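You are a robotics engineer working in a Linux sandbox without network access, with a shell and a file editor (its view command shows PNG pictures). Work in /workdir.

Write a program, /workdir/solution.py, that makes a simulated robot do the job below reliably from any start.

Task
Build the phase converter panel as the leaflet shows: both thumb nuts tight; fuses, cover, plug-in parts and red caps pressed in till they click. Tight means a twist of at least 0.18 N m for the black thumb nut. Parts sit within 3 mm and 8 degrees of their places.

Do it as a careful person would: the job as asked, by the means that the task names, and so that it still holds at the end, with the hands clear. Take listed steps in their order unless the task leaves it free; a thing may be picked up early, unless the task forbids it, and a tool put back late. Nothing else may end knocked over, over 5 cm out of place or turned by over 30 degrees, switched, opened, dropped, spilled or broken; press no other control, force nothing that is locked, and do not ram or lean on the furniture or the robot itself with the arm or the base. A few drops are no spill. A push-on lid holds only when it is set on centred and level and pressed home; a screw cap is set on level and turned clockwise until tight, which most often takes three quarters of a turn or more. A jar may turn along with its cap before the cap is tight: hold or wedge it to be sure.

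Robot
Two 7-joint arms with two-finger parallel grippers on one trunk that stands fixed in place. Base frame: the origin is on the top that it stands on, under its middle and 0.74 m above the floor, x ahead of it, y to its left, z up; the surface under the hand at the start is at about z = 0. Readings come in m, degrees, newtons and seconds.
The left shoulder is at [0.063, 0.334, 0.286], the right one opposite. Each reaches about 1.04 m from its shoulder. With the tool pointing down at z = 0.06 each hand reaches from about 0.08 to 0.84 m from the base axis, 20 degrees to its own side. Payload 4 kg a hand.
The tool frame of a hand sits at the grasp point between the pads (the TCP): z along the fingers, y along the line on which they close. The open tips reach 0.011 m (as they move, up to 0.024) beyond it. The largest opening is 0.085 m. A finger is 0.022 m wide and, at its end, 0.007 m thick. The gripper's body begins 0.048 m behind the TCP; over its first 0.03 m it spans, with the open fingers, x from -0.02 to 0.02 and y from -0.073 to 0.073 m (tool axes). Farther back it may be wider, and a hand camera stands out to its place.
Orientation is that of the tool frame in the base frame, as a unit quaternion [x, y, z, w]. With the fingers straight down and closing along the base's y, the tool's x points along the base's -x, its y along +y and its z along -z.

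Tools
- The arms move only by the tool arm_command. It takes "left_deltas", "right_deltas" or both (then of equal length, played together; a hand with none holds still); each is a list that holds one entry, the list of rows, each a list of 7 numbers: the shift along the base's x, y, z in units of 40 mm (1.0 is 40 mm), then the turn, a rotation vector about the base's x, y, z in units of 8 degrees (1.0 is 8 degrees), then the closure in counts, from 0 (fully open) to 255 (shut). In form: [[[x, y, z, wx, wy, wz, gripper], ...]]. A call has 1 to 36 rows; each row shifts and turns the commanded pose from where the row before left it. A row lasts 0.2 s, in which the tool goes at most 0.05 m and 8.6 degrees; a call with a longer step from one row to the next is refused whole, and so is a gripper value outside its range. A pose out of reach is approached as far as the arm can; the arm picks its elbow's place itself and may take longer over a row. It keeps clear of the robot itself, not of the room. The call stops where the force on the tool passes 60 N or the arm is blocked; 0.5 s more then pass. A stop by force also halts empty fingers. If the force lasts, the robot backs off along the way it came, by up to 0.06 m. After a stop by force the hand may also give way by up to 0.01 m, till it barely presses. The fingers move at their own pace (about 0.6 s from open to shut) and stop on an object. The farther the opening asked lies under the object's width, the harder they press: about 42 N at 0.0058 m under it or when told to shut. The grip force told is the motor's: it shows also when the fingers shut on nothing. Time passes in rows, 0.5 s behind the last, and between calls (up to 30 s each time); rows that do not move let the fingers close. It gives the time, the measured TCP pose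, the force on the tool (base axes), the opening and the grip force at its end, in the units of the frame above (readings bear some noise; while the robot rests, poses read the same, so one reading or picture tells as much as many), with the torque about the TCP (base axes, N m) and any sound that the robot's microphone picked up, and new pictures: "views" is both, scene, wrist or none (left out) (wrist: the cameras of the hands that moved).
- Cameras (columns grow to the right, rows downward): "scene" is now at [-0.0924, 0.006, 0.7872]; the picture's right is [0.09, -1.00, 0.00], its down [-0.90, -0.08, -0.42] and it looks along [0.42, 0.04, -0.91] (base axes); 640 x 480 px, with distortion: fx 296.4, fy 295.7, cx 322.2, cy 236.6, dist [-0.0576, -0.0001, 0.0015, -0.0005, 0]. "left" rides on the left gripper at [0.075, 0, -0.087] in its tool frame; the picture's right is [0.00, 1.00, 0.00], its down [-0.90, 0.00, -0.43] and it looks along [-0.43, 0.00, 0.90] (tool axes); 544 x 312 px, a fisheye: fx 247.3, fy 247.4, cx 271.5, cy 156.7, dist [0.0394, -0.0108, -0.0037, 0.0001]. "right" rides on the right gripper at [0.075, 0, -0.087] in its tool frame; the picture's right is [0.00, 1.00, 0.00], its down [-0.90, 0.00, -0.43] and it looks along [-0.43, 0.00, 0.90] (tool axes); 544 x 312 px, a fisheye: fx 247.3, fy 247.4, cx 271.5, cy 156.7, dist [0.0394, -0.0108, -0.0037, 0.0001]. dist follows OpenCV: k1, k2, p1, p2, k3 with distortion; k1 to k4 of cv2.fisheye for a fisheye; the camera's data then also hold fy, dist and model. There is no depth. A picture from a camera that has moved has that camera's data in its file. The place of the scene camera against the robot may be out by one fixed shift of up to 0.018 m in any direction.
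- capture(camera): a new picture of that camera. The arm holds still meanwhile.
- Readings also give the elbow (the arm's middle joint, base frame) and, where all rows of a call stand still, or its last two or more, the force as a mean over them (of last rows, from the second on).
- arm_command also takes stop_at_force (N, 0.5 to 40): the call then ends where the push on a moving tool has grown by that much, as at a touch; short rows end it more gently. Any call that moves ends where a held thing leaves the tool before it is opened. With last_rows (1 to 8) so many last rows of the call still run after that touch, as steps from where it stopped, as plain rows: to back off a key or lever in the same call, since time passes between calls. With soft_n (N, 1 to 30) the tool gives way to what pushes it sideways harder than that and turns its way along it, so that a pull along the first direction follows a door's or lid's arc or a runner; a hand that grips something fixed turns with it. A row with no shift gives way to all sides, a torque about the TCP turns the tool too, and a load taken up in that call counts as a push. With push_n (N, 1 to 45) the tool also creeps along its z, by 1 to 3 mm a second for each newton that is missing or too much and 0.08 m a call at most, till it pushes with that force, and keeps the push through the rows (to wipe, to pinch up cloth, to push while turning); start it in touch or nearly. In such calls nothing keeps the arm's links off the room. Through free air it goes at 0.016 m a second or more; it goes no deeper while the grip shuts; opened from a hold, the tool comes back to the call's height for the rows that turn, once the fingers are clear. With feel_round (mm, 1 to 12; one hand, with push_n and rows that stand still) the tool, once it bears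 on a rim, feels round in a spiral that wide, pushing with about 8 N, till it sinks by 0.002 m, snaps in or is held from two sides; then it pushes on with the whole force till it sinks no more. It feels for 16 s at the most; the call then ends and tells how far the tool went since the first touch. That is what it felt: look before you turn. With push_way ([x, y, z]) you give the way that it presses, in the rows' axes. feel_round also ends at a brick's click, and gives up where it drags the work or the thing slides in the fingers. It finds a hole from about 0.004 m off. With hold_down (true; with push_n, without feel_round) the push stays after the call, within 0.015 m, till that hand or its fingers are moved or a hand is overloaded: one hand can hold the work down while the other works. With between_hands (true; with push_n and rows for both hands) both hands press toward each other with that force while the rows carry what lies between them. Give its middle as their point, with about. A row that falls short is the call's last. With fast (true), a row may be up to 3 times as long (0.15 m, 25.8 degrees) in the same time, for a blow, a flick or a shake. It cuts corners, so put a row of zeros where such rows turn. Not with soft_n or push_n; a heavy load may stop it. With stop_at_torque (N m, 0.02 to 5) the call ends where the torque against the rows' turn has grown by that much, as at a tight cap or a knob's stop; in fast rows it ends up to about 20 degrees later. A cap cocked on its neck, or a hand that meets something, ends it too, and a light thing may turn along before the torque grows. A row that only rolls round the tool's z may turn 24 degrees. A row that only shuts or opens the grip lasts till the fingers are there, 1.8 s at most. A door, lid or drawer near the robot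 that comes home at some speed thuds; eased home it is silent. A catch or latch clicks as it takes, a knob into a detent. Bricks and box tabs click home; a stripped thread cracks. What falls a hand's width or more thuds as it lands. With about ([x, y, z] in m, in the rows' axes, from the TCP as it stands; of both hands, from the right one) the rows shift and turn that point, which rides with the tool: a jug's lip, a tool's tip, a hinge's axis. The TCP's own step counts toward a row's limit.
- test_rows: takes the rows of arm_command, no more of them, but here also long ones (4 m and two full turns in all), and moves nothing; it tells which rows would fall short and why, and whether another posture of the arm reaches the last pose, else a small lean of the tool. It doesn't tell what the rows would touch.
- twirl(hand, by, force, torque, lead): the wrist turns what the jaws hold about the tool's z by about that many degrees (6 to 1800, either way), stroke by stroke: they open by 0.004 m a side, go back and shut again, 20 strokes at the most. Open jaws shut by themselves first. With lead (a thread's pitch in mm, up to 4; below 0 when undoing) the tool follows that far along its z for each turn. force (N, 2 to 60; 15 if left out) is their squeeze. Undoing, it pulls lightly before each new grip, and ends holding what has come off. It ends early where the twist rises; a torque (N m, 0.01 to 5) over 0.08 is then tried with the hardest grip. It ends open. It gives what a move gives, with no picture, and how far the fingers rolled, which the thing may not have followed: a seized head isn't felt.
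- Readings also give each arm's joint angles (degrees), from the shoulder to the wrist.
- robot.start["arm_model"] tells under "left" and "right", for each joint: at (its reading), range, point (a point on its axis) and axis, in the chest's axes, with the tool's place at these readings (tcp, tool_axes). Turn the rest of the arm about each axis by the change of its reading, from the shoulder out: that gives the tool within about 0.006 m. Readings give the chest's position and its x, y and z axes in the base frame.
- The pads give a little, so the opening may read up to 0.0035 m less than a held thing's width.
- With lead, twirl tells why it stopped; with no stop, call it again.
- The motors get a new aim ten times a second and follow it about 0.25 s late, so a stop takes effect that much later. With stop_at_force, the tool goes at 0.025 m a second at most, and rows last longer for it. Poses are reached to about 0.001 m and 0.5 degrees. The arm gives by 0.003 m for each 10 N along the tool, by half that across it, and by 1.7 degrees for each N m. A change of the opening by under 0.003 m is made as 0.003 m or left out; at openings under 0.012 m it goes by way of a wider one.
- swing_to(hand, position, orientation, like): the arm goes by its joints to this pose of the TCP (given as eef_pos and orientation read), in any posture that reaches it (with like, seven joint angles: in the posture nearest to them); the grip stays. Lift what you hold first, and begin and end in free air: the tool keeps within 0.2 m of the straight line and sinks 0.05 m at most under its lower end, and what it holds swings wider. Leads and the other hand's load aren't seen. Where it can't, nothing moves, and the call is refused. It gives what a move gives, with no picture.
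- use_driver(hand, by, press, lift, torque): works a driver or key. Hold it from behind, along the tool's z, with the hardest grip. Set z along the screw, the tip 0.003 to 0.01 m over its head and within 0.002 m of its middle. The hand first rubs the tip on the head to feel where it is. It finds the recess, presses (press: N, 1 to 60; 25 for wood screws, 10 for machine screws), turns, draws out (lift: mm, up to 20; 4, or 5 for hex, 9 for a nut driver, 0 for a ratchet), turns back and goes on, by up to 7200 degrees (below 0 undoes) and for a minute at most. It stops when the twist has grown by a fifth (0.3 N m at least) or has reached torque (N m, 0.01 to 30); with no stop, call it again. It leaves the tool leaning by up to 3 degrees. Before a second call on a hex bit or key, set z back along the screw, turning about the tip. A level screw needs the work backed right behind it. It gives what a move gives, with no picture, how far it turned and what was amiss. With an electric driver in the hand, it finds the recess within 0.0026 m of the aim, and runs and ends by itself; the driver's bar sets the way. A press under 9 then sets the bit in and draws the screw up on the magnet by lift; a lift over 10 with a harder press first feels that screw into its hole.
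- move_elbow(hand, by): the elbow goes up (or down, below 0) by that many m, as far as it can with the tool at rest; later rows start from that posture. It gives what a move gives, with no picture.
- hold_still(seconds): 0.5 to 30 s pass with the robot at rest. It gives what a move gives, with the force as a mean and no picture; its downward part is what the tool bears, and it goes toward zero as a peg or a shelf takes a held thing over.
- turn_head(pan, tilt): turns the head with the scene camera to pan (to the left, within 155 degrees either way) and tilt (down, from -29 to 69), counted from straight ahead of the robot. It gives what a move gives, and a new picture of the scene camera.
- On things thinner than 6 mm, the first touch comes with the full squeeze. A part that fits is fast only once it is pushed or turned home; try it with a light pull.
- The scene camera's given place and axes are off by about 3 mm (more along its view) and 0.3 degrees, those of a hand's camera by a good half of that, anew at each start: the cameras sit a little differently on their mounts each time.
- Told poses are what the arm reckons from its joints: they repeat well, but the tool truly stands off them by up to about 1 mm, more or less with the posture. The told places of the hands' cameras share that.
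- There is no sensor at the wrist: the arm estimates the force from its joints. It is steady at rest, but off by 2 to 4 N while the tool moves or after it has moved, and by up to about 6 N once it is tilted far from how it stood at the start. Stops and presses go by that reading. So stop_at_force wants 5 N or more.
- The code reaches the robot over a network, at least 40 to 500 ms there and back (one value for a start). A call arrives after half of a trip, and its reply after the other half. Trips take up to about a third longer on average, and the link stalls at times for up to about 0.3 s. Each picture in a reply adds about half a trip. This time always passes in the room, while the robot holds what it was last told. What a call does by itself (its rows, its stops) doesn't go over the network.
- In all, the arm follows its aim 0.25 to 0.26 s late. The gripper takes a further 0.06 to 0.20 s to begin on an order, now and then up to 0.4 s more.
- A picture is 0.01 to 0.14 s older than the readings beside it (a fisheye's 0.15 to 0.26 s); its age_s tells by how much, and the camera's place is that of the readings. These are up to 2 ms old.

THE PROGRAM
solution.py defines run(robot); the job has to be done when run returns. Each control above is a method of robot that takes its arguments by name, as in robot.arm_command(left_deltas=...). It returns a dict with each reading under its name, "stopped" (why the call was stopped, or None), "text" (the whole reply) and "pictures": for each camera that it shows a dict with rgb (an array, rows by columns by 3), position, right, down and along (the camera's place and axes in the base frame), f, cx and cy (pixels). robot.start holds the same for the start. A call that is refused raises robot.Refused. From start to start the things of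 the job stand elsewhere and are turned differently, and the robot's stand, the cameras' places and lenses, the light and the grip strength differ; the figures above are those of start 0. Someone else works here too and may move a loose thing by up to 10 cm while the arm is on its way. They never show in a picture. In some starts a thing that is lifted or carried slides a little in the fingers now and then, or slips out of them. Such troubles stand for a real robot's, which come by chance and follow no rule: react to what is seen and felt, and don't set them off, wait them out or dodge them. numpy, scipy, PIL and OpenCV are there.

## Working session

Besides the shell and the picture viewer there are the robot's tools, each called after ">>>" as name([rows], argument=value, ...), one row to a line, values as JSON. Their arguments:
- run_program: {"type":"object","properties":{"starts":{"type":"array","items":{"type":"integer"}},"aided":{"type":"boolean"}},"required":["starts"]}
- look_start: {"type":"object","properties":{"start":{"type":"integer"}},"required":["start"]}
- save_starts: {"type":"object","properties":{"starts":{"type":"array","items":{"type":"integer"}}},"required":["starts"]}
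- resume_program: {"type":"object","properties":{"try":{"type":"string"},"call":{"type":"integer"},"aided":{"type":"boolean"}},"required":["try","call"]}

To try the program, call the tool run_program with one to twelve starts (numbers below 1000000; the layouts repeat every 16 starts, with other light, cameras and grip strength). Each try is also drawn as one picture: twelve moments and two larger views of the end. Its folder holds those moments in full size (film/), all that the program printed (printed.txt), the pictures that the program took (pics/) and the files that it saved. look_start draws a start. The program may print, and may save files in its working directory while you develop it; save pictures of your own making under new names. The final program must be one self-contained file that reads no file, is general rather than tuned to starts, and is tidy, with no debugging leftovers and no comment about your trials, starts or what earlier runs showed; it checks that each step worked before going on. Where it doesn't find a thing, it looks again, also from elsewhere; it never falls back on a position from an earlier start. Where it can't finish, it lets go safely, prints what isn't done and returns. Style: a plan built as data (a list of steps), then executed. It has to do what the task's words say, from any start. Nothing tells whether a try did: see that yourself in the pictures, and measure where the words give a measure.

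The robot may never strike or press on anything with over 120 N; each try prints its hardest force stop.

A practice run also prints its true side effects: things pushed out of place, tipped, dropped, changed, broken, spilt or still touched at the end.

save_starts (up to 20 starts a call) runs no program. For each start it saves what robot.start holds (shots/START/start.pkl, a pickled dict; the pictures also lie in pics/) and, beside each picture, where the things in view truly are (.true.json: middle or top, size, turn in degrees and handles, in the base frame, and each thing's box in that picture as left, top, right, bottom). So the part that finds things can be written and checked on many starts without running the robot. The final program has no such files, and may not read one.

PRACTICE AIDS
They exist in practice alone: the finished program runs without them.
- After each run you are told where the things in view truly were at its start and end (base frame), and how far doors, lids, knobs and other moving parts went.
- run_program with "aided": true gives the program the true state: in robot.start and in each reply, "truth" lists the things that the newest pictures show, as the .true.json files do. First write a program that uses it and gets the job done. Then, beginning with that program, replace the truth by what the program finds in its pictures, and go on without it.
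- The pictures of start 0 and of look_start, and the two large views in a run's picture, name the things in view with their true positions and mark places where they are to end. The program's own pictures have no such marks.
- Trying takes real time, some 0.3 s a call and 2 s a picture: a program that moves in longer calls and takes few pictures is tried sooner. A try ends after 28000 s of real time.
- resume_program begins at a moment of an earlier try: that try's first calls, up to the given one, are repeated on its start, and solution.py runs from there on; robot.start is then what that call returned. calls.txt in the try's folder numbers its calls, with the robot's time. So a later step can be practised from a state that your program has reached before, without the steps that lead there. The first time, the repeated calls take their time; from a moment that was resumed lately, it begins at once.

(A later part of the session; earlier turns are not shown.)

```bash
cd /workdir; cat src/h_world.py src/i_space.py
```

```text
# ---------------------------------------------------------------------------------------------
# What is known of the bench
# ---------------------------------------------------------------------------------------------

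CELL = 0.005
CELLS = np.dstack([*np.mgrid[-0.3:1.0:CELL, -0.9:0.9:CELL], np.zeros((260, 360))])
UNSEEN, BARE, CLUTTERED = 0, 1, 2
FROM_SHOULDERS = np.array([length((CELLS - shoulder(side))[..., :2]) for side in SIDES])
ROBOT_FEET = np.minimum(FROM_SHOULDERS.min(axis=0), length(CELLS)) < 0.06
WITHIN_REACH = FROM_SHOULDERS.min(axis=0) < 0.72
CHASSIS_FIT = 0.48  # the score from which the chassis counts as found
CLEAR_LEAD = 25  # pixels by which one way round has to fit better than another


def cell_of(points):
    return np.round((points[..., :2] - CELLS[0, 0, :2]) / CELL).astype(int)


def best_of(kind, fits):
    """The best of some fits; a part more often rests as it will on the chassis than otherwise."""
    return max(fits, key=lambda fit: fit.evidence + 0.15 * fit.weight * kind.rests_as_usual(fit.pose))


class Thing:
    """A loose part as far as it is known."""

    def __init__(self, kind, pose, blur, guesses=()):
        self.kind, self.pose = kind, pose
        self.blur = blur  # how far off its pose may be
        self.guesses = guesses  # the poses that its patch of colour allows
        self.sure = not guesses  # whether its model has been fitted to a picture that shows most of it
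        self.misses = 0  # the close pictures that failed to show it
        self.forget_looks()

    def forget_looks(self):
        self.pictures = []
        self.doubts = [self.pose[:3, 2]] if self.kind.keyed else []  # the ways that its label may face

    @property
    def middle(self):
        return carry(self.pose, self.kind.middle)


class World:
    def __init__(self, parts):
        self.parts = parts  # the kind of each part that the job has
        self.wall = self.leaflet = self.chassis = None
        self.half_width = 0.62  # of the work place, to either side of the leaflet's middle
        self.seated = []  # (kind, pose on the chassis)
        self.loose = []
        self.mistakes = []  # (kind, place) of patches that turned out to be something else
        self.ground = np.full(CELLS.shape[:2], UNSEEN)
        self.searched = np.zeros(CELLS.shape[:2], bool)  # where even a tall part would have shown
        self.last_loss = None

    def assembly(self, chassis=None):
        chassis = self.chassis if chassis is None else chassis
        return [(CHASSIS, chassis)] + [(kind.body, chassis @ seat) for kind, seat in self.seated]

    def bodies(self):
        return self.assembly() + [(thing.kind.body, thing.pose) for thing in self.loose if thing.sure]

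    def all_of(self, kind):
        return [thing for thing in self.loose if thing.kind is kind]

    def is_missing(self, kind):
        known = [other for other, _ in self.seated] + [thing.kind for thing in self.loose if thing.sure]
        return known.count(kind) < self.parts.count(kind)

    def aside(self, points):
        """How far points lie outside the work place, along the wall."""
        return np.abs((points - spot(self.leaflet)) @ self.wall[:3, 1]) - self.half_width

    def on_bench(self, points, beyond=0.0):
        ahead = points @ self.wall[:3, 0]
        inside = (ahead > -0.2) & (ahead < length(spot(self.wall)) - 0.01) & (self.aside(points) < beyond)
        return inside & (points[..., 0] > -0.03)

    def see_room(self, picture):
        """Finds the wall and the leaflet in a picture from the head."""
        in_view = ~picture.silhouette(balls=picture.balls, grow=3)
        colours = Colours(picture, in_view & (length(picture.ground - [0.25, 0, 0]) < 0.45))
        self.wall = find_wall(picture, colours, in_view)
        self.leaflet = find_leaflet(picture, colours, in_view, self.wall).pose

    def fit_chassis(self, picture, play):
        """Fits the chassis where it was; if it isn't there, wherever its pattern shows."""
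        def fitted(pose, play, reaches):
            return fit_pose([picture], CHASSIS, pose, play, None, self.assembly(pose)[1:], reaches)

        fits = [] if self.chassis is None else [fitted(self.chassis, play, (5, 3, 2))]
        if not fits or fits[0].score < CHASSIS_FIT:
            in_view = ~picture.silhouette(picture.hands, picture.balls, grow=3)
            colours = Colours(picture, in_view & (length(picture.ground - [0.25, 0, 0]) < 0.45))
            fits += [fitted(guess, (8, 8, *play[2:5], 3), (10, 5, 3, 2) if picture.fisheye else (4, 2, 2))
                     for guess in chassis_guesses(picture, colours, in_view, self.assembly(np.eye(4)))]
        best = max(fits, key=lambda fit: fit.evidence)
        return best if best.score >= CHASSIS_FIT and best.weight > 40 else None

    def see(self, picture):
        """Brings the loose parts and the map of the bare bench up to date with a picture."""
        eye = spot(picture.pose)
        slant = length(picture.ground[..., :2] - eye[:2]) / eye[2]
        outside = ~picture.shows(picture.pixels) | (slant > 1.9) | ~self.on_bench(picture.ground, 0.15)
        outside |= picture.silhouette([(LEAFLET, self.leaflet), *self.assembly(), *picture.hands[1:]], grow=3)
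        hidden = outside | picture.silhouette(picture.hands, picture.balls, grow=2)
        colours = Colours(picture, ~hidden)
        taken, bench = self._still_there(picture, colours, hidden), colours.tint("bench")
        for tint, kinds in KINDS_BY_TINT.items():
            barred = (hidden if tint in ("cream", "black") else outside) | taken
            for blob in sorted(blobs(picture, colours.tint(tint) & ~barred, hidden | taken), key=lambda b: -b.area):
                alone = blob.lies_on(bench, hidden | taken) > (0.6 if tint == "black" else 0.25)
                if alone and not taken[tuple(blob.centre[::-1].astype(int))]:
                    for thing in self._named(blob, kinds, colours, hidden | taken)[:1]:
                        self._note(thing)
                        taken |= picture.silhouette([(thing.kind.body, thing.pose)] * thing.sure, grow=2)
        self.loose = [thing for thing in self.loose if thing.sure or self.is_missing(thing.kind)]
        self._map(picture, colours, hidden)

    def _still_there(self, picture, colours, hidden):
        """Drops the parts that the picture shows to be gone; gives the pixels of those that need no new look."""
        settled = []
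        for thing in list(self.loose):
            nearer = [(other.kind.body, other.pose) for other in self.loose
                      if other is not thing and other.sure and other.middle[2] > thing.middle[2] - 0.01]
            plain = ~hidden & ~picture.silhouette(nearer, grow=1)
            due = picture.silhouette([(thing.kind.mark, thing.pose)]) & plain
            shown = due.sum() > 12 and picture.read_at(plain, carry(thing.pose, thing.kind.mark_points)).mean() > 0.6
            share = colours.tint(thing.kind.tint)[due].mean() if shown else 1
            if share < 0.12:
                self.lose(thing, thing.middle)
            elif thing.sure and share > 0.3 and thing.blur < 4 * picture.scale_at(thing.middle):
                settled.append((thing.kind.body, thing.pose))
        return picture.silhouette(settled, grow=3)

    def _named(self, blob, kinds, colours, hidden):
        """The parts that a patch of colour may be, the likeliest first."""
        picture, found = blob.picture, []
        for kind in kinds:
            thing = self._shaped(blob, kind)
            if thing is None or self.aside(thing.middle) > 0:
                continue
            if kind is RUN_CAPACITOR:
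                can = picture.silhouette([(kind.body[:1], thing.pose)]) & ~colours.tint("cream")
                if can.any() and colours.tint("black")[can].mean() > 0.3:
                    thing.kind = START_CAPACITOR
            pixel = picture.scale_at(thing.middle)
            fit = best_of(kind, self._fitted(thing, picture, thing.guesses[:6], (6, 3, 2) if pixel < 2 * MM else (3, 2)))
            if fit.score > thing.kind.good_fit and picture.read_at(~hidden, carry(fit.pose, kind.points)).mean() > 0.7:
                thing.pose, thing.blur, thing.sure = fit.pose, 3 * pixel, True
                thing.forget_looks()
            if not any(wrong is thing.kind and length(place - thing.middle) < 0.02 for wrong, place in self.mistakes):
                found.append((not thing.sure, -fit.evidence, thing))
        return [thing for *_, thing in sorted(found, key=lambda entry: entry[:2])]

    @staticmethod
    def _shaped(blob, kind):
        """A part of a kind as it would lie to make a patch of this size and shape, or None."""
        height = kind.mark[0].high
        if not 0.25 < blob.size(height) / kind.mark_size < 3.2:
            return None
        pixel = blob.picture.scale_at(blob.picture.on_level(blob.centre, height))
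        matches = sorted((match for floor in kind.floors for match in blob.matches(kind, floor)),
                         key=lambda match: match[0] - (0.7 * pixel + 0.5 * MM) * kind.rests_as_usual(match[1]))
        misfit, pose = matches[0]
        if misfit > pixel + (0.05 if kind is NUT else 0.1) * kind.radius:
            return None
        guesses = [pose for other, pose in matches if other < misfit + pixel + 2 * MM]
        return Thing(kind, pose, 1.5 * (misfit + pixel) + 2 * MM, guesses)

    def _note(self, new):
        """Adds a part, unless it is known already: then the better sighting counts."""
        same = [old for old in self.loose if old.kind.tint == new.kind.tint
                and length(new.middle - old.middle) < 0.012 + old.blur + new.blur]
        if not same:
            self.loose.append(new)
            return
        old = min(same, key=lambda old: length(new.middle - old.middle))
        if new.sure or not old.sure:
            old.kind, old.pose, old.blur, old.sure = new.kind, new.pose, new.blur, new.sure
            old.forget_looks()
        old.guesses = new.guesses if new.kind is old.kind else ()

    def _fitted(self, thing, picture, starts, reaches):
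        kind = thing.kind
        return [fit_pose([picture], kind.body, start, (5, 5, 0.3, 0, 0, 6), shift(*carry(start, kind.middle)),
                         self._around(thing), reaches) for start in starts]

    def _around(self, thing):
        """The bodies that are known for sure near a part."""
        others = [(other.kind.body, other.pose) for other in self.loose
                  if other.sure and length(other.middle - thing.middle) > 0.012]
        return [(body, pose) for body, pose in self.assembly() + others if length(spot(pose) - thing.middle) < 0.2]

    def _map(self, picture, colours, hidden):
        parts = picture.silhouette([(thing.kind.body, thing.pose) for thing in self.loose if thing.sure], grow=4)
        odd = cv2.medianBlur((~colours.tint("bench") & ~parts & ~hidden).astype(np.uint8), 3)
        state = np.where(hidden | parts, UNSEEN, BARE + odd).astype(np.uint8)
        seen = picture.read_at(state, CELLS)
        self.ground = np.where(seen == UNSEEN, self.ground, seen)
        self.searched |= picture.read_at(~hidden, CELLS) & picture.read_at(~hidden, CELLS + 0.08 * Z)

    def measure(self, thing, picture):
        """Fits a part to a close picture in each way that it could lie; tells whether it is there."""
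        kind = thing.kind
        fits = self._fitted(thing, picture, [thing.pose, *thing.guesses[:8]], (6, 3, 2))
        if max(fit.score for fit in fits) < kind.good_fit + 0.05:
            starts = [kind.resting(up, *thing.middle[:2], yaw) for up in kind.ups
                      for yaw in (YAWS[:1] if kind.round and abs(up[2]) else YAWS[::3])]
            fits += self._fitted(thing, picture, starts, (10, 5, 3, 2))
        best = best_of(kind, fits)
        if best.score < (0.85 if thing.sure else 1) * kind.good_fit or best.weight < 8:
            return False
        if length(carry(best.pose, kind.middle) - thing.middle) > thing.blur + 3 * MM:
            thing.forget_looks()
        thing.pictures = [*thing.pictures[-2:], picture]
        thing.pose = self._way_round(thing, best.pose) if kind.keyed else best.pose
        thing.blur, thing.guesses, thing.sure = MM, (), True
        return True

    def _way_round(self, thing, pose):
        """Tells by its label and its cut edge how a plug-in part lies in the block that it fills."""
        poses = thing.kind.look_alikes(pose)
        misfits = sum(paint_misfits(seen, thing.kind.body, poses, self._around(thing)) for seen in thing.pictures)
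        if not thing.doubts:
            misfits -= [2 * CLEAR_LEAD * (length(turn_between(thing.pose, pose)) < 30) for pose in poses]
        few = np.argsort(misfits)[:6]
        fits = self._fitted(thing, thing.pictures[-1], [poses[index] for index in few], (3, 2))
        misfits = misfits[few] - [fit.evidence for fit in fits]
        likely = [fits[index].pose for index in np.argsort(misfits) if misfits[index] < misfits.min() + CLEAR_LEAD]
        tops = [pose[:3, 2] for pose in likely]
        thing.doubts = tops if any(angle_between(tops[0], top) > 45 for top in tops) else []
        return likely[0]

    def in_hand(self, kind, held, picture):
        """How a part sits in the fingers now; they let it slide and turn only between their pads."""
        frame = picture.tool @ shift(*carry(held, kind.middle))
        steady, slid = (fit_pose([picture], kind.body, picture.tool @ held, play, frame, self.bodies())
                        for play in ((1, 0.3, 0.6, 0.5, 0.4, 0.5), (3, 0.3, 3, 0.5, 6, 0.5)))
        fit = slid if slid.score > steady.score + 0.1 else steady
        return inverse(picture.tool) @ fit.pose if fit.score > 0.4 else held

    def shows_seated(self, kind, seat, picture):
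        chassis = fit_pose([picture], CHASSIS, self.chassis, (2, 2, 0, 0, 0, 1), None,
                           [*self.assembly()[1:], (kind.body, self.chassis @ seat)], (5, 3, 2))
        if chassis.score > CHASSIS_FIT and chassis.weight > 80:
            self.chassis = chassis.pose
        fit = fit_pose([picture], kind.body, self.chassis @ seat, (1, 1, 1, 1, 1, 1), None, self.bodies(), (4, 2))
        return fit.score > 0.35

    def lose(self, thing, place):
        """Notes that a part is no longer where it was, and near which place to search for it."""
        if thing in self.loose:
            self.loose.remove(thing)
        self.last_loss = place
        self.searched &= length(CELLS[..., :2] - place[:2]) > 0.2

    def next_search(self):
        """The most promising place on the bench that has not been searched, or None."""
        taken = self._covered([carry(self.leaflet, LEAFLET_POINTS)]) | ROBOT_FEET
        unknown = self.on_bench(CELLS) & WITHIN_REACH & ~taken & ~self.searched
        density = cv2.GaussianBlur(unknown.astype(np.float32), (0, 0), 0.04 / CELL) * unknown
        if density.max() < 0.08:
            return None
        centre = spot(self.chassis) if self.last_loss is None else self.last_loss
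        merit = (density > 0.08) * (0.3 + density) / (0.25 + length(CELLS - centre))
        return CELLS[np.unravel_index(merit.argmax(), merit.shape)]

    @staticmethod
    def _covered(clouds):
        """The cells that lie under some clouds of points."""
        cells = np.zeros(CELLS.shape[:2], np.uint8)
        for points in clouds:
            cv2.fillConvexPoly(cells, cv2.convexHull(cell_of(points)[:, ::-1].astype(np.int32)), 1)
        return cells > 0

    def clutter(self):
        """Points on top of whatever else lies on the bench; what is wide is taken to be tall too."""
        odd = cv2.morphologyEx((self.ground == CLUTTERED).astype(np.uint8), cv2.MORPH_OPEN, np.ones((2, 2)))
        inside = cv2.distanceTransform(odd, cv2.DIST_L2, 3) * CELL
        heights = np.clip(0.022 + 3 * (inside - 0.035), 0.022, 0.3)
        return CELLS[odd > 0] + heights[odd > 0, None] * Z

    def room(self, thing):
        """For each cell, how far the bench around it is free for a part to be set down."""
        others = [carry(other.pose, other.kind.points) for other in self.loose if other is not thing]
        bare = (self.ground == BARE) | grown(self._covered([carry(thing.pose, thing.kind.points)]), 2)
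        bare = cv2.medianBlur((bare & (self.ground != CLUTTERED)).astype(np.uint8), 3) > 0
        taken = self._covered([carry(self.chassis, CHASSIS_POINTS), carry(self.leaflet, LEAFLET_POINTS), *others])
        free = bare & ~taken & ~ROBOT_FEET & self.on_bench(CELLS - 0.06 * self.wall[:3, 0])
        return cv2.distanceTransform(free.astype(np.uint8), cv2.DIST_L2, 5) * CELL


# ---------------------------------------------------------------------------------------------
# Keeping clear
# ---------------------------------------------------------------------------------------------

TRAVEL_HEIGHT = 0.10  # hands and what they hold travel above this
FAR_ENOUGH = 0.04
RISES = 0.03, 0.07, 0.13, 0.22  # by which a hand may first go up to get past something
CORNERS = np.array(list(np.ndindex(2, 2, 2)))


def box_corners(boxes):
    return boxes[:, CORNERS, [0, 1, 2]].reshape(-1, 3)


def box_around(points):
    return np.array([[points.min(axis=0), points.max(axis=0)]])


def lean_of(tool):
    return np.degrees(np.arccos(np.clip(-tool[..., 2, 2], -1, 1)))


@dataclass
class Stance:
    """A place for a hand: the poses that lead there, and the arm's posture at the first of them."""
    side: str
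    way: list
    posture: np.ndarray
    cost: float


class Space:
    """What one arm has to keep clear of: the things on the bench, the wall and the rest of the robot."""

    def __init__(self, world, side, other_arm, without=None, lowest_clutter=0.0):
        clutter = world.clutter()
        clouds = [(carry(world.leaflet, LEAFLET_POINTS), 0.01), (clutter[clutter[:, 2] > lowest_clutter], 0)]
        clouds += [] if world.chassis is None else [(carry(world.chassis, CHASSIS_POINTS), 0)]
        clouds += [(carry(world.chassis @ seat, kind.points), 0) for kind, seat in world.seated]
        clouds += [(carry(thing.pose, thing.kind.points), min(thing.blur, 0.008))
                   for thing in world.loose if thing is not without]
        self.side, self.world = side, world
        self.points = np.concatenate([points for points, _ in clouds])
        self.pads = np.concatenate([np.full(len(points), pad) for points, pad in clouds])
        self.tree = cKDTree(self.points)
        self.strangers = np.concatenate([TRUNK_BALLS, other_arm])
        self.robot = np.concatenate([self.strangers, column_balls(side)])

    def _wall_gaps(self, points):
        """How far points are from the wall, and from whatever stands at the neighbours' places."""
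        wall = (spot(self.world.wall) - points) @ self.world.wall[:3, 0] - 0.015
        return np.minimum(wall, np.maximum(0.12 - self.world.aside(points), points[:, 2] - 0.3))

    def hand_gap(self, tool, boxes, above=-1.0):
        """How far boxes that ride with a tool stay from everything that is above some height."""
        corners, back = box_corners(boxes), inverse(tool)
        if carry(tool, corners)[:, 2].min() < 0.3 * MM:
            return -1.0
        local = carry(back, self.points)
        near = np.all((local > corners.min(axis=0) - FAR_ENOUGH) & (local < corners.max(axis=0) + FAR_ENOUGH), axis=1)
        near &= self.points[:, 2] > above
        return min(np.min(box_gaps(boxes, local[near]) - self.pads[near], initial=FAR_ENOUGH),
                   np.min(box_gaps(boxes, carry(back, self.robot[:, :3])) - self.robot[:, 3]) / 2 + MM,
                   self._wall_gaps(carry(tool, corners)).min())

    def arm_gap(self, links):
        def apart(first, second):
            return np.min(length(first[:, None, :3] - second[:, :3]) - first[:, 3:] - second[:, 3])

        upper, lower = links[0], np.concatenate(links[1:])
        both = np.concatenate([upper[2:], lower])
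        nearest = np.minimum(self.tree.query(both[:, :3], distance_upper_bound=0.15)[0], self._wall_gaps(both[:, :3]))
        return min(np.min(nearest - both[:, 3]) - 0.02, apart(upper, self.strangers), apart(lower, self.robot))

    def in_sight(self, eye, point, margin):
        """Whether nothing stands between an eye and a point, up to a margin around the point."""
        line = np.linspace(point + margin * unit(eye - point), eye, 30)
        return (self.tree.query(line, distance_upper_bound=0.01)[0].min() > 0.006
                and np.min(length(line[:, None] - self.robot[:, :3]) - self.robot[:, 3]) > 0.005)

    def stance(self, way, boxes, above=-1.0, roomy=0.012, load=None):
        """The best posture for following some poses, or None if there is no room or no reach."""
        ends = [postures(self.side, tool) for tool in (way[0], way[-1])]
        (first, first_leeway), (last, last_leeway) = ends
        leeway = np.where(np.abs(first - last).max(axis=1) < 70, np.minimum(first_leeway, last_leeway), 0)
        if leeway.max() < 4:
            return None
        gap = min(self.hand_gap(tool, boxes, above) for tool in way)
        if gap <= 0 or (load is not None and self.hand_gap(way[0], load) <= 0):
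            return None
        costs = np.abs(SWIVELS) / 20 + 4 * np.clip(1 - leeway / 22, 0, 1) ** 2
        best, posture = np.inf, None
        for index in np.argsort(costs):
            if leeway[index] >= 4 and costs[index] < best:
                room = min(self.arm_gap(arm_at(self.side, angles[index])[1]) for angles, _ in ends)
                cost = costs[index] + 5 * max(0, 1 - room / FAR_ENOUGH) ** 2
                if room > 0.003 and cost < best:
                    best, posture = cost, first[index]
        return None if posture is None else Stance(self.side, way, posture, best + 7 * max(0, 1 - gap / roomy) ** 2)

    def _margin(self, posture, boxes):
        """The room around an arm in a posture; the height of its hand counts as room too."""
        tool, links = arm_at(self.side, posture)
        height = carry(tool, box_corners(boxes))[:, 2].min() - TRAVEL_HEIGHT + 0.03
        return np.array([self.hand_gap(tool, boxes), self.arm_gap(links), height])

    def path(self, start, end, boxes):
        """Postures by way of which an arm can swing from one to another, or None."""
        ends = np.array([self._margin(posture, boxes) for posture in (start, end)]) - 0.004
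        chance = np.random.default_rng()

        def clear(first, second):
            count = int(span(first, second) / 2.5) + 2
            for posture in np.linspace(first, second, count)[chance.permutation(count)]:
                away = np.abs(posture - [start, end]).max(axis=1, keepdims=True)
                if np.any(self._margin(posture, boxes) < np.minimum((ends + away * MM / 2).min(axis=0), 0.02)):
                    return False
            return True

        def shortened(way):
            if len(way) == 1:
                return []
            last = next((index for index in range(len(way) - 1, 1, -1) if clear(way[0], way[index])), 1)
            return [way[last], *shortened(way[last:])]

        if clear(start, end):
            return [end]
        trees = [[start]], [[end]]  # the clear ways that lead out from either end
        for attempt in range(700):
            own, others = trees[attempt % 2], trees[1 - attempt % 2]
            if attempt < 2 * len(RISES):
                stem, tip = own[0], raised(self.side, own[0][0], RISES[attempt // 2])
            else:
                aim = start + (end - start) * chance.uniform(0, 1, 7) + chance.normal(0, 10 + attempt / 12, 7)
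                aim = np.clip(aim, JOINT_LOW + 12, JOINT_HIGH - 5)
                stem = min(own, key=lambda way: span(way[-1], aim))
                tip = stem[-1] + (aim - stem[-1]) * min(1, 40 / span(stem[-1], aim))
            if clear(stem[-1], tip):
                own.append([*stem, tip])
                for other in sorted(others, key=lambda way: span(way[-1], tip))[:4]:
                    if clear(tip, other[-1]):
                        return shortened((own[-1] + other[::-1])[::-1 if attempt % 2 else 1])
        return None


def hops(side, start, end):
    """The postures at which to break a swing so that the tool goes nearly straight between them."""
    line = np.array([spot(arm_at(side, posture)[0]) for posture in np.linspace(start, end, 9)])
    bow = length(line - np.linspace(line[0], line[-1], 9)).max()
    sag = min(line[0, 2], line[-1, 2]) - line[:, 2].min()
    if bow < 0.11 and sag < 0.025 and np.abs(end - start).max() < 160:
        return [end] if np.abs(end - start).max() > 0.3 else []
    return hops(side, start, (start + end) / 2) + hops(side, (start + end) / 2, end)
```

```bash
cd /workdir; cat src/j_routes.py src/k_rig.py
```

```text
# ---------------------------------------------------------------------------------------------
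# Planning how a part gets to its seat: in one move, or set down and taken anew on the way
# ---------------------------------------------------------------------------------------------

MOVE_COST = 10
USUAL_COST = 0.8  # what a stance is expected to cost before it has been worked out
MOST_MOVES = 4


@dataclass
class Move:
    """A part is taken with one hold and brought to a place."""
    hold: Hold
    take: Stance
    held: np.ndarray  # the part's pose in the tool's frame
    place: np.ndarray
    seats: bool


def way_down(tool, width, part, gate=TRAVEL_HEIGHT):
    """The poses from above the travel height down to a tool that holds the points of a part."""
    lifted = shift(z=0.025) @ tool
    lowest = min(part[:, 2].min() + 0.025, carry(lifted, box_corners(hand_boxes(width, width)))[:, 2].min())
    back = max(0.02, (gate - lowest) / -tool[2, 2])
    return [lifted @ shift(z=-back), lifted @ shift(z=-back / 2), lifted, tool]


def stance_at(space, kind, place, tool, width, seats):
    """The stance in which a hand takes a part from a place or leaves it there."""
    boxes, part = hand_boxes(width, width + SPARE), carry(place, kind.points)
    if not seats:
        return space.stance(way_down(tool, width, part), boxes, load=box_around(carry(inverse(tool), part)))
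    tips = tool[2, 3] - tip_reach(width)
    gate = max(0.13, part[:, 2].min() + 0.045)
    stance = space.stance(way_down(tool, width, part, gate), boxes, above=tips + 0.015, roomy=0.008)
    for roll in kind.strokes if stance else ():
        cramped = space.hand_gap(tool @ turn(z=roll), boxes, tips + 0.015) < 4 * MM
        stance.cost += 1.5 * (cramped or stance.posture[6] + roll > JOINT_HIGH[6] - 10)
    return stance


def staging_places(world, thing, ups):
    """Poses in which a part could be set down on the bare bench, and what each costs."""
    kind, room, spots = thing.kind, world.room(thing), []
    awkward = np.maximum(0, np.abs(FROM_SHOULDERS - 0.46) - 0.14)
    for unhandy in (awkward.max(axis=0), *awkward):
        merit = np.minimum(room, 0.06 + kind.radius) - 0.6 * unhandy - 0.03 * length(CELLS - spot(world.chassis))
        merit -= 0.3 * np.maximum(0, 0.22 - CELLS[..., 0])
        for _ in range(3):
            for place in spots:
                merit[length(CELLS - place) < 0.08] = -1
            spots.append(CELLS[np.unravel_index(merit.argmax(), merit.shape)])
    places, costs = [], []
    for (x, y, _), up in ((place, up) for place in spots for up in ups):
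        for yaw in [0] if kind.round and abs(up[2]) else range(0, 360, 30):
            pose = kind.resting(up, x, y, yaw)
            cells = np.clip(cell_of(carry(pose, kind.points[::7])), 0, np.array(room.shape) - 1)
            free = room[cells[:, 0], cells[:, 1]].min()
            if free > 0.012:
                places.append(pose)
                costs.append(2 * max(0, 1 - free / 0.05) + 3 * (kind.round and up is not kind.ups[0]))
    return places, costs


class Router:
    """Searches the ways of holding a part and the places where it can rest for the cheapest route.

    A stance is worked out only once a route that looks best leads through it.
    """

    def __init__(self, spaces, thing, staging, seat, surcharge):
        self.spaces, self.kind, self.seat = spaces, thing.kind, seat
        self.places = np.array([thing.pose, *staging[0], *([] if seat is None else [seat])])
        self.surcharge, self.stances = surcharge, {}
        holds = self.kind.holds
        self.tools = (self.places[:, None, None] @ np.array(self.kind.turns)[None, None]
                      @ np.array([hold.pose for hold in holds])[None, :, None])
        lean, tilt = lean_of(self.tools), np.abs(self.tools[..., 2, 1])
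        cost = lean / 25 + np.array([hold.rank / 2 for hold in holds])[:, None]
        cost[1:len(staging[0]) + 1] += np.array(staging[1])[:, None, None] / 2
        cost[0] += 10 * tilt[0]
        tilt[0] -= 0.3
        cost[(lean > MOST_LEAN + 0.5) | (tilt > 0.05)] = np.inf
        if seat is not None:
            cost[-1, [not hold.seats for hold in holds]] = np.inf
        wrists = self.tools[..., :3, 3] - WRIST * self.tools[..., :3, 2]
        reach = np.stack([length(wrists - shoulder(side)) for side in SIDES], axis=1)
        self.base = np.where((reach > 0.235) & (reach < 0.725), cost[:, None], np.inf)  # place, side, hold, turn
        for side, hold, spin in np.argwhere(np.isfinite(self.base[0])):
            self.base[0, side, hold, spin] += surcharge(list(SIDES)[side], self.tools[0, hold, spin], True)
        self.cost = self.base + USUAL_COST

    def _work_out(self, key):
        place, side, hold, spin = key
        side, tool = list(SIDES)[side], self.tools[place, hold, spin]
        seats = self.seat is not None and place == len(self.places) - 1
        stance = stance_at(self.spaces[side], self.kind, self.places[place], tool, self.kind.holds[hold].width, seats)
        self.stances[key] = stance
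        self.cost[key] = self.base[key] + stance.cost + self.surcharge(side, tool, False) if stance else np.inf

    def _cheapest(self):
        """The keys of the stances, taking and leaving in turn, along the route that looks best."""
        cost = self.cost.min(axis=3).reshape(len(self.places), -1)
        ends = np.arange(1, len(self.places)) if self.seat is None else np.array([len(self.places) - 1])
        at, trail, best = np.where(np.arange(len(self.places)) == 0, 0, np.inf), [], (np.inf, 0, 0)
        for moves in range(1, MOST_MOVES + 1):
            if best[0] < moves * MOVE_COST:
                break
            taking = at[:, None] + cost
            leaving = taking.min(axis=0) + cost + MOVE_COST
            trail.append((taking.argmin(axis=0), leaving.argmin(axis=1)))
            at = leaving.min(axis=1)
            best = min(best, (at[ends].min(), moves, ends[at[ends].argmin()]))
            at[[0, *ends]] = np.inf
        keys, (_, moves, place) = [], best
        for source, grasps in reversed(trail[:moves]):
            grasp = np.unravel_index(grasps[place], self.cost.shape[1:3])
            for stop in place, source[grasps[place]]:
                keys.insert(0, (stop, *grasp, self.cost[(stop, *grasp)].argmin()))
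            place = keys[0][0]
        return keys

    def first_move(self):
        """The first move of the best route, or None if there is no route."""
        for _ in range(1500):
            keys = self._cheapest()
            unknown = [key for key in keys if key not in self.stances]
            if not keys:
                return None
            if not unknown:
                (_, _, hold, spin), (place, _, _, last_spin) = keys[:2]
                held = inverse(self.tools[0, hold, spin]) @ self.places[0]
                goal = self.tools[place, hold, last_spin] @ held
                return Move(self.kind.holds[hold], self.stances[keys[0]], held, goal,
                            self.seat is not None and len(keys) == 2)
            for key in unknown:
                self._work_out(key)
        return None


def viewpoints(point, distance):
    """Tools above the travel height whose cameras look at a point from all around."""
    corners = box_corners(hand_boxes(FULL_OPENING, FULL_OPENING))
    for heading in range(0, 360, 30):
        for lean in (0, 20, 33, -22, -50):
            tool = hand_down(heading, lean)
            along = (tool @ CAMERA_MOUNT)[:3, 2]
            tool = shift(*(point - spot(tool @ CAMERA_MOUNT) - distance * along)) @ tool
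            too_low = max(0, TRAVEL_HEIGHT - carry(tool, corners)[:, 2].min())
            yield shift(*along * too_low / along[2]) @ tool


# ---------------------------------------------------------------------------------------------
# The robot
# ---------------------------------------------------------------------------------------------

ROW_SHIFT, ROW_TURN, MOST_ROWS = 0.04, 8.0, 36
SHUT = 255.0


@dataclass
class Load:
    thing: Thing
    width: float
    held: np.ndarray  # the part's pose in the tool's frame


class Refusal(Setback):
    """The robot did not take a call."""


class Slip(Setback):
    """A part has left the fingers."""

    def __init__(self, thing, place):
        super().__init__(f"the {thing.kind.name} slipped out of the fingers")
        self.thing, self.place = thing, place


class Rig:
    """The robot's calls, its latest readings and its hands."""

    def __init__(self, robot):
        self.robot, self.readings = robot, dict(robot.start)
        self.hands = {side: Hand(self, side) for side in SIDES}

    def call(self, name, **arguments):
        try:
            reply = getattr(self.robot, name)(**arguments)
        except self.robot.Refused as refusal:
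            raise Refusal(f"the robot refused a call: {refusal}") from refusal
        self.readings.update(reply)
        return reply

    def balls(self):
        """Balls that take in the robot as it stands."""
        arms = np.concatenate([whole_arm(hand.side, hand.posture) for hand in self.hands.values()])
        return np.concatenate([TRUNK_BALLS, arms + [0, 0, 0, 0.012]])

    def look_from_head(self, pan, tilt):
        reply = self.call("turn_head", pan=pan, tilt=tilt)
        return Picture(reply["pictures"]["scene"], balls=self.balls())


class Hand:
    def __init__(self, rig, side):
        self.rig, self.side = rig, side
        self.aim, self.closure = self.pose, 0.0  # what it was last told
        self.mount = np.eye(4)  # where its camera truly is, from where it is said to be
        self.load = None
        self.gate = None  # while it is down among the things: the pose from which it went down
        self.note_rest()

    def note_rest(self):
        """From now on the push is counted from the present force, and a click is listened for."""
        self.resting_force, self.clicked = self._reading("wrist_force"), False

    def _reading(self, name):
        return np.array(self.rig.readings[f"{self.side}_{name}"], float)

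    @property
    def pose(self):
        pose = shift(*self._reading("eef_pos"))
        pose[:3, :3] = Rotation.from_quat(self._reading("orientation")).as_matrix()
        return pose

    @property
    def posture(self):
        return self._reading("joint angles") * JOINT_SIGNS[self.side]

    @property
    def width(self):
        return float(self._reading("width"))

    @property
    def push(self):
        return (self._reading("wrist_force") - self.resting_force)[2]

    def height_over(self, tool):
        return self.pose[2, 3] - tool[2, 3]

    def boxes(self):
        """The room that the hand takes with what it holds."""
        boxes = hand_boxes(self.width, self.width)
        if self.load:
            boxes = np.concatenate([boxes, box_around(carry(self.load.held, self.load.thing.kind.points))])
        return boxes

    def _call(self, name, **arguments):
        reply = self.rig.call(name, **arguments)
        self.clicked |= any(sound in str(reply.get("heard")) for sound in ("snap", "click"))
        if reply["stopped"]:
            self.aim = self.pose
        if self.load and ("left the tool" in str(reply["stopped"]) or self.width < self.load.width - 7 * MM):
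            load, self.load = self.load, None
            raise Slip(load.thing, spot(self.pose))
        return reply

    def _rows(self, poses, step=ROW_SHIFT):
        rows = []
        for start, end in zip([self.aim, *poses], poses):
            offset, spin = spot(end) - spot(start), turn_between(start, end)
            count = int(max(length(offset) / step, length(spin) / ROW_TURN)) + 1
            rows += [[*(offset / count / ROW_SHIFT).tolist(), *(spin / count / ROW_TURN).tolist(), self.closure]] * count
        return rows

    def _play(self, rows, name="arm_command", **options):
        return self._call(name, **{f"{self.side}_deltas": [rows]}, **options)

    def _still(self, count=1):
        return [[0.0] * 6 + [self.closure]] * count

    def reaches(self, poses):
        """Whether the arm can follow some poses from where it is."""
        return "fall short" not in self._play(self._rows(poses), "test_rows")["text"]

    def move(self, *poses, **options):
        """Goes through some poses in straight lines; gives why it stopped on the way, or None."""
        rows = self._rows(poses) + self._still()
        self.aim = poses[-1]
        for first in range(0, len(rows), MOST_ROWS):
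            stopped = self._play(rows[first:first + MOST_ROWS], **options)["stopped"]
            if stopped:
                return stopped
        return None

    def check_arrival(self, pose):
        if length(spot(self.pose) - spot(pose)) > 3 * MM or length(turn_between(self.pose, pose)) > 2:
            self.aim = self.pose
            raise Setback(f"the {self.side} hand did not get where it was sent")

    def swing(self, tool, posture):
        """Goes to a pose by the joints; if the robot will not, the tool is led along the same way."""
        like = (posture * JOINT_SIGNS[self.side]).tolist()
        quaternion = Rotation.from_matrix(tool[:3, :3]).as_quat().tolist()
        try:
            if not self._call("swing_to", hand=self.side, position=spot(tool).tolist(), orientation=quaternion,
                              like=like)["stopped"]:
                self.aim = tool
        except Refusal:
            self.move(*(arm_at(self.side, between)[0] for between in np.linspace(self.posture, posture, 7)[1:-1]), tool)

    def rise(self):
        """Goes back up the way that it came down."""
        if self.gate is not None:
            lift = np.clip(self.gate[2, 3] - self.aim[2, 3], 0, 0.025)
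            self.move(shift(z=lift) @ self.aim, self.gate)
            self.gate = None

    def open_to(self, width):
        closure = float(np.clip(SHUT * (1 - width / FULL_OPENING), 0, SHUT))
        if closure != self.closure:
            self.closure = closure
            self._play(self._still())

    def let_go(self):
        """Opens the fingers a little around the load, and gives the load."""
        load, self.load = self.load, None
        self.move(self.pose)
        self.open_to(load.width + SPARE)
        return load

    def feel_in(self, force):
        """Feels round for the opening under the load, and pushes it in."""
        self.move(self.pose)
        self._play(self._still(2), push_n=force, feel_round=4)
        self.aim = self.pose

    def twirl(self, by, torque):
        """Turns a nut, and ends open; tells whether it has come tight."""
        self.load = None
        reply = self._call("twirl", hand=self.side, by=by, force=25, torque=torque, lead=float(np.sign(by)))
        self.aim, self.closure = self.pose, SHUT * (1 - self.width / FULL_OPENING)
        return "torque asked" in str(reply["stopped"])

    def look(self):
        """A picture from the hand's camera, taken at rest."""
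        picture = Picture(self._play(self._still(), views="wrist")["pictures"][self.side], balls=self.rig.balls())
        tool = picture.told @ inverse(CAMERA_MOUNT)
        tool[:3, 3] = spot(self.pose)
        picture.tool, picture.told = tool, tool @ CAMERA_MOUNT
        picture.pose, picture.hands = picture.told @ self.mount, [(hand_shadow(self.width), tool)]
        return picture
```

```bash
cd /workdir; cat src/l_scout.py
```

```text
# ---------------------------------------------------------------------------------------------
# Getting about and finding the parts.  One arm works at a time; the other waits out to its side.
# ---------------------------------------------------------------------------------------------

HEAD_VIEWS = (0, 62), (35, 55), (-35, 55)


def close_to(first, second, distance, angle):
    return length(spot(first) - spot(second)) < distance and length(turn_between(first, second)) < angle


class Scout:
    def __init__(self, robot, parts):
        self.rig, self.world = Rig(robot), World(parts)
        self.hands = self.rig.hands
        self.parks = {}
        self.head_error = np.eye(4)
        self.blocked = []  # (side, tool) that turned out not to work
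        self.fallen = []  # places at which something fell and that have not been looked at since
        self.poised = None  # (side, thing) while a hand is where it has just measured a thing

    def space(self, side, without=None, lowest_clutter=0.0):
        """What an arm has to keep clear of once the other is parked."""
        other = self.parks[OTHER[side]]
        return Space(self.world, side, whole_arm(other.side, other.posture), without, lowest_clutter)

    def is_parked(self, side):
        return close_to(self.hands[side].pose, self.parks[side].way[0], 0.02, 10)

    def is_blocked(self, side, tool):
        return any(side == other and close_to(tool, pose, 0.015, 12) for other, pose in self.blocked)

    def travel(self, stance):
        """Swings an arm to the first pose of a stance."""
        hand, other = self.hands[stance.side], self.hands[OTHER[stance.side]]
        self.poised = None
        try:
            space = Space(self.world, hand.side, whole_arm(other.side, other.posture))
            path = space.path(hand.posture, stance.posture, hand.boxes())
            if path is None:
                raise Setback(f"the {hand.side} arm has no free way")
            stops = [stop for leg in zip([hand.posture, *path], path) for stop in hops(hand.side, *leg)]
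            for stop in stops[:-1]:
                hand.swing(arm_at(hand.side, stop)[0], stop)
            hand.swing(stance.way[0], stance.posture)
            hand.check_arrival(stance.way[0])
        except Slip:
            raise
        except Setback:
            self.blocked.append((stance.side, stance.way[-1]))
            raise

    def park(self, side):
        if not self.is_parked(side):
            self.travel(self.parks[side])

    def go_to(self, stance):
        self.park(OTHER[stance.side])
        self.travel(stance)

    def choose_parks(self):
        for side, sign in SIDES.items():
            space = Space(self.world, side, column_balls(OTHER[side]))
            tools = [shift(*shoulder(side)[:2], 0.38) @ turn(z=sign * azimuth) @ shift(0.32) @ hand_down(-90 * sign)
                     for azimuth in (80, 100, 60, 120, 40)]
            stances = [space.stance([tool], hand_boxes(0, FULL_OPENING), roomy=FAR_ENOUGH) for tool in tools]
            self.parks[side] = min(filter(None, stances), key=lambda stance: round(stance.cost))

    def best_view(self, point, facing=UP, sides=SIDES, distance=0.24, margin=0.06):
        """A stance from which a hand's camera sees a point, if possible from the way that it faces."""
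        choices = []
        for tool in viewpoints(point, distance):
            toward = spot(tool @ CAMERA_MOUNT) - point
            cost = angle_between(toward, facing) / 12 + lean_of(tool) / 25 + 20 * length(toward)
            choices += [(cost + 2 * self.is_parked(side), side, tool) for side in sides]
        spaces, best = {side: self.space(side) for side in sides}, None
        for cost, side, tool in sorted(choices, key=lambda choice: choice[0]):
            if best and cost >= best.cost:
                break
            if spaces[side].in_sight(spot(tool @ CAMERA_MOUNT), point, margin) and not self.is_blocked(side, tool):
                stance = spaces[side].stance([tool], hand_boxes(0, FULL_OPENING), roomy=0.03)
                if stance:
                    stance.cost += cost + np.abs(stance.posture - self.hands[side].posture).max() / 150
                    best = stance if not best or stance.cost < best.cost else best
        return best

    def view(self, point, *how, **more):
        """Sends an empty hand to look at a point, and gives that hand."""
        stance = self.best_view(point, *how, **more)
        if stance is None:
            raise Setback("no hand can get a view of the place")
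        self.go_to(stance)
        self.hands[stance.side].open_to(FULL_OPENING)
        return self.hands[stance.side]

    def look_from_head(self, pan, tilt):
        picture = self.rig.look_from_head(pan, tilt)
        picture.pose = self.head_error @ picture.told
        return picture

    def overlook(self):
        """Finds the chassis from the head; gives the picture and the pose as that shows it."""
        for pan, tilt in HEAD_VIEWS:
            picture = self.look_from_head(pan, tilt)
            fit = self.world.fit_chassis(picture, (8, 8, 10, 0, 0, 3))
            if fit:
                self.world.chassis = levelled(fit.pose)
                return picture, fit.pose
        raise Setback("the chassis is not to be seen")

    def start(self):
        for _ in range(3):
            try:
                return self.get_ready()
            except Setback as setback:
                print(f"Trying again: {setback}.")
        raise Unfinished("the chassis could not be measured")

    def get_ready(self):
        """Finds the bench's layout, and how the cameras truly sit."""
        self.world.see_room(self.look_from_head(*HEAD_VIEWS[0]))
        self.choose_parks()
        for side in sorted(SIDES, key=lambda side: -SIDES[side] * self.hands[side].pose[1, 3]):
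            self.park(side)
        overview, seen = self.overlook()
        self.world.see_room(overview)
        pictures = self.calibrate()
        error = spot(self.world.chassis) - spot(seen)
        if length(error) < 0.035:
            self.head_error = shift(*error) @ self.head_error
        overview = overview.from_place(self.head_error @ overview.told)
        self.world.see_room(overview)
        for picture in overview, *pictures:
            self.world.see(picture)

    def calibrate(self):
        """Each hand looks at the chassis from three sides; gives the pictures."""
        sightings, pictures = [], []
        for side in sorted(SIDES, key=lambda side: SIDES[side] * self.world.chassis[1, 3]):
            for heading in (20, 140, 260):
                with suppress(Setback):
                    facing = carry(turn(z=heading), [0.45, 0, 1])
                    hand = self.view(spot(self.world.chassis) + 0.04 * Z, facing, [side], 0.28, 0.09)
                    picture = hand.look()
                    fit = self.world.fit_chassis(picture, (6, 6, 4, 1, 1, 2))
                    pictures.append((hand, picture))
                    if fit:
                        self.world.chassis = levelled(fit.pose)
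                        sightings.append((side, picture.told, inverse(picture.pose @ inverse(picture.told)) @ fit.pose))
        if len(sightings) < 2:
            raise Setback("the hands' cameras did not see the chassis")
        mounts, self.world.chassis, disagreement = fit_mounts(sightings, self.world.chassis)
        if disagreement > 2.5:
            raise Setback("the views of the chassis disagree")
        for side, mount in mounts.items():
            self.hands[side].mount = mount
        return [picture.from_place(picture.told @ hand.mount) for hand, picture in pictures]

    def look_around(self, place):
        self.world.searched |= length(CELLS[..., :2] - place[:2]) < 0.05
        self.world.see(self.view(place * [1, 1, 0], distance=0.3).look())

    def find(self, kind):
        """The parts of a kind that are known, the likeliest first; searches the bench if there is none."""
        world = self.world
        for sweep in range(3):
            while not world.all_of(kind) and (place := world.next_search()) is not None:
                with suppress(Setback):
                    self.look_around(place)
            if not world.all_of(kind):
                for side in SIDES:
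                    self.park(side)
                world.mistakes.clear()
                world.half_width = 0.62 + 0.05 * sweep
                world.see(self.look_from_head(*HEAD_VIEWS[sweep]))
                world.searched[:] = False
            if world.all_of(kind):
                return sorted(world.all_of(kind), key=lambda thing: (
                    not thing.sure, thing.misses, not thing.pictures, length(thing.middle - spot(world.chassis))))
        raise Unfinished(f"the {kind.name} is not to be found")

    def examine(self, hand, thing):
        """Measures a part from where a hand is."""
        picture = hand.look()
        self.world.see(picture)
        if thing not in self.world.loose:
            return
        if self.world.measure(thing, picture):
            self.poised, thing.misses = (hand.side, thing), 0
            return
        thing.misses, thing.blur = thing.misses + 1, 0.01
        if thing.misses > 1 + thing.sure:
            self.world.mistakes.append((thing.kind, thing.middle))
            self.world.lose(thing, thing.middle)

    def inspect(self, thing):
        """Looks at a part from a new side: where its label may be, if it has one."""
        seen_from = [spot(picture.pose) - thing.middle for picture in thing.pictures]
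        faces = [face for face in thing.doubts
                 if face[2] > -0.5 and all(angle_between(face, way) > 62 for way in seen_from)]
        if thing.doubts and thing.pictures and (not faces or len(thing.pictures) > 3):
            thing.doubts = []
            return
        facing = faces[0] + 0.8 * Z if faces else carry(turn(z=130 * thing.misses), [0.4, 0, 1])
        self.examine(self.view(thing.middle, facing, margin=thing.kind.radius + 0.012), thing)
```

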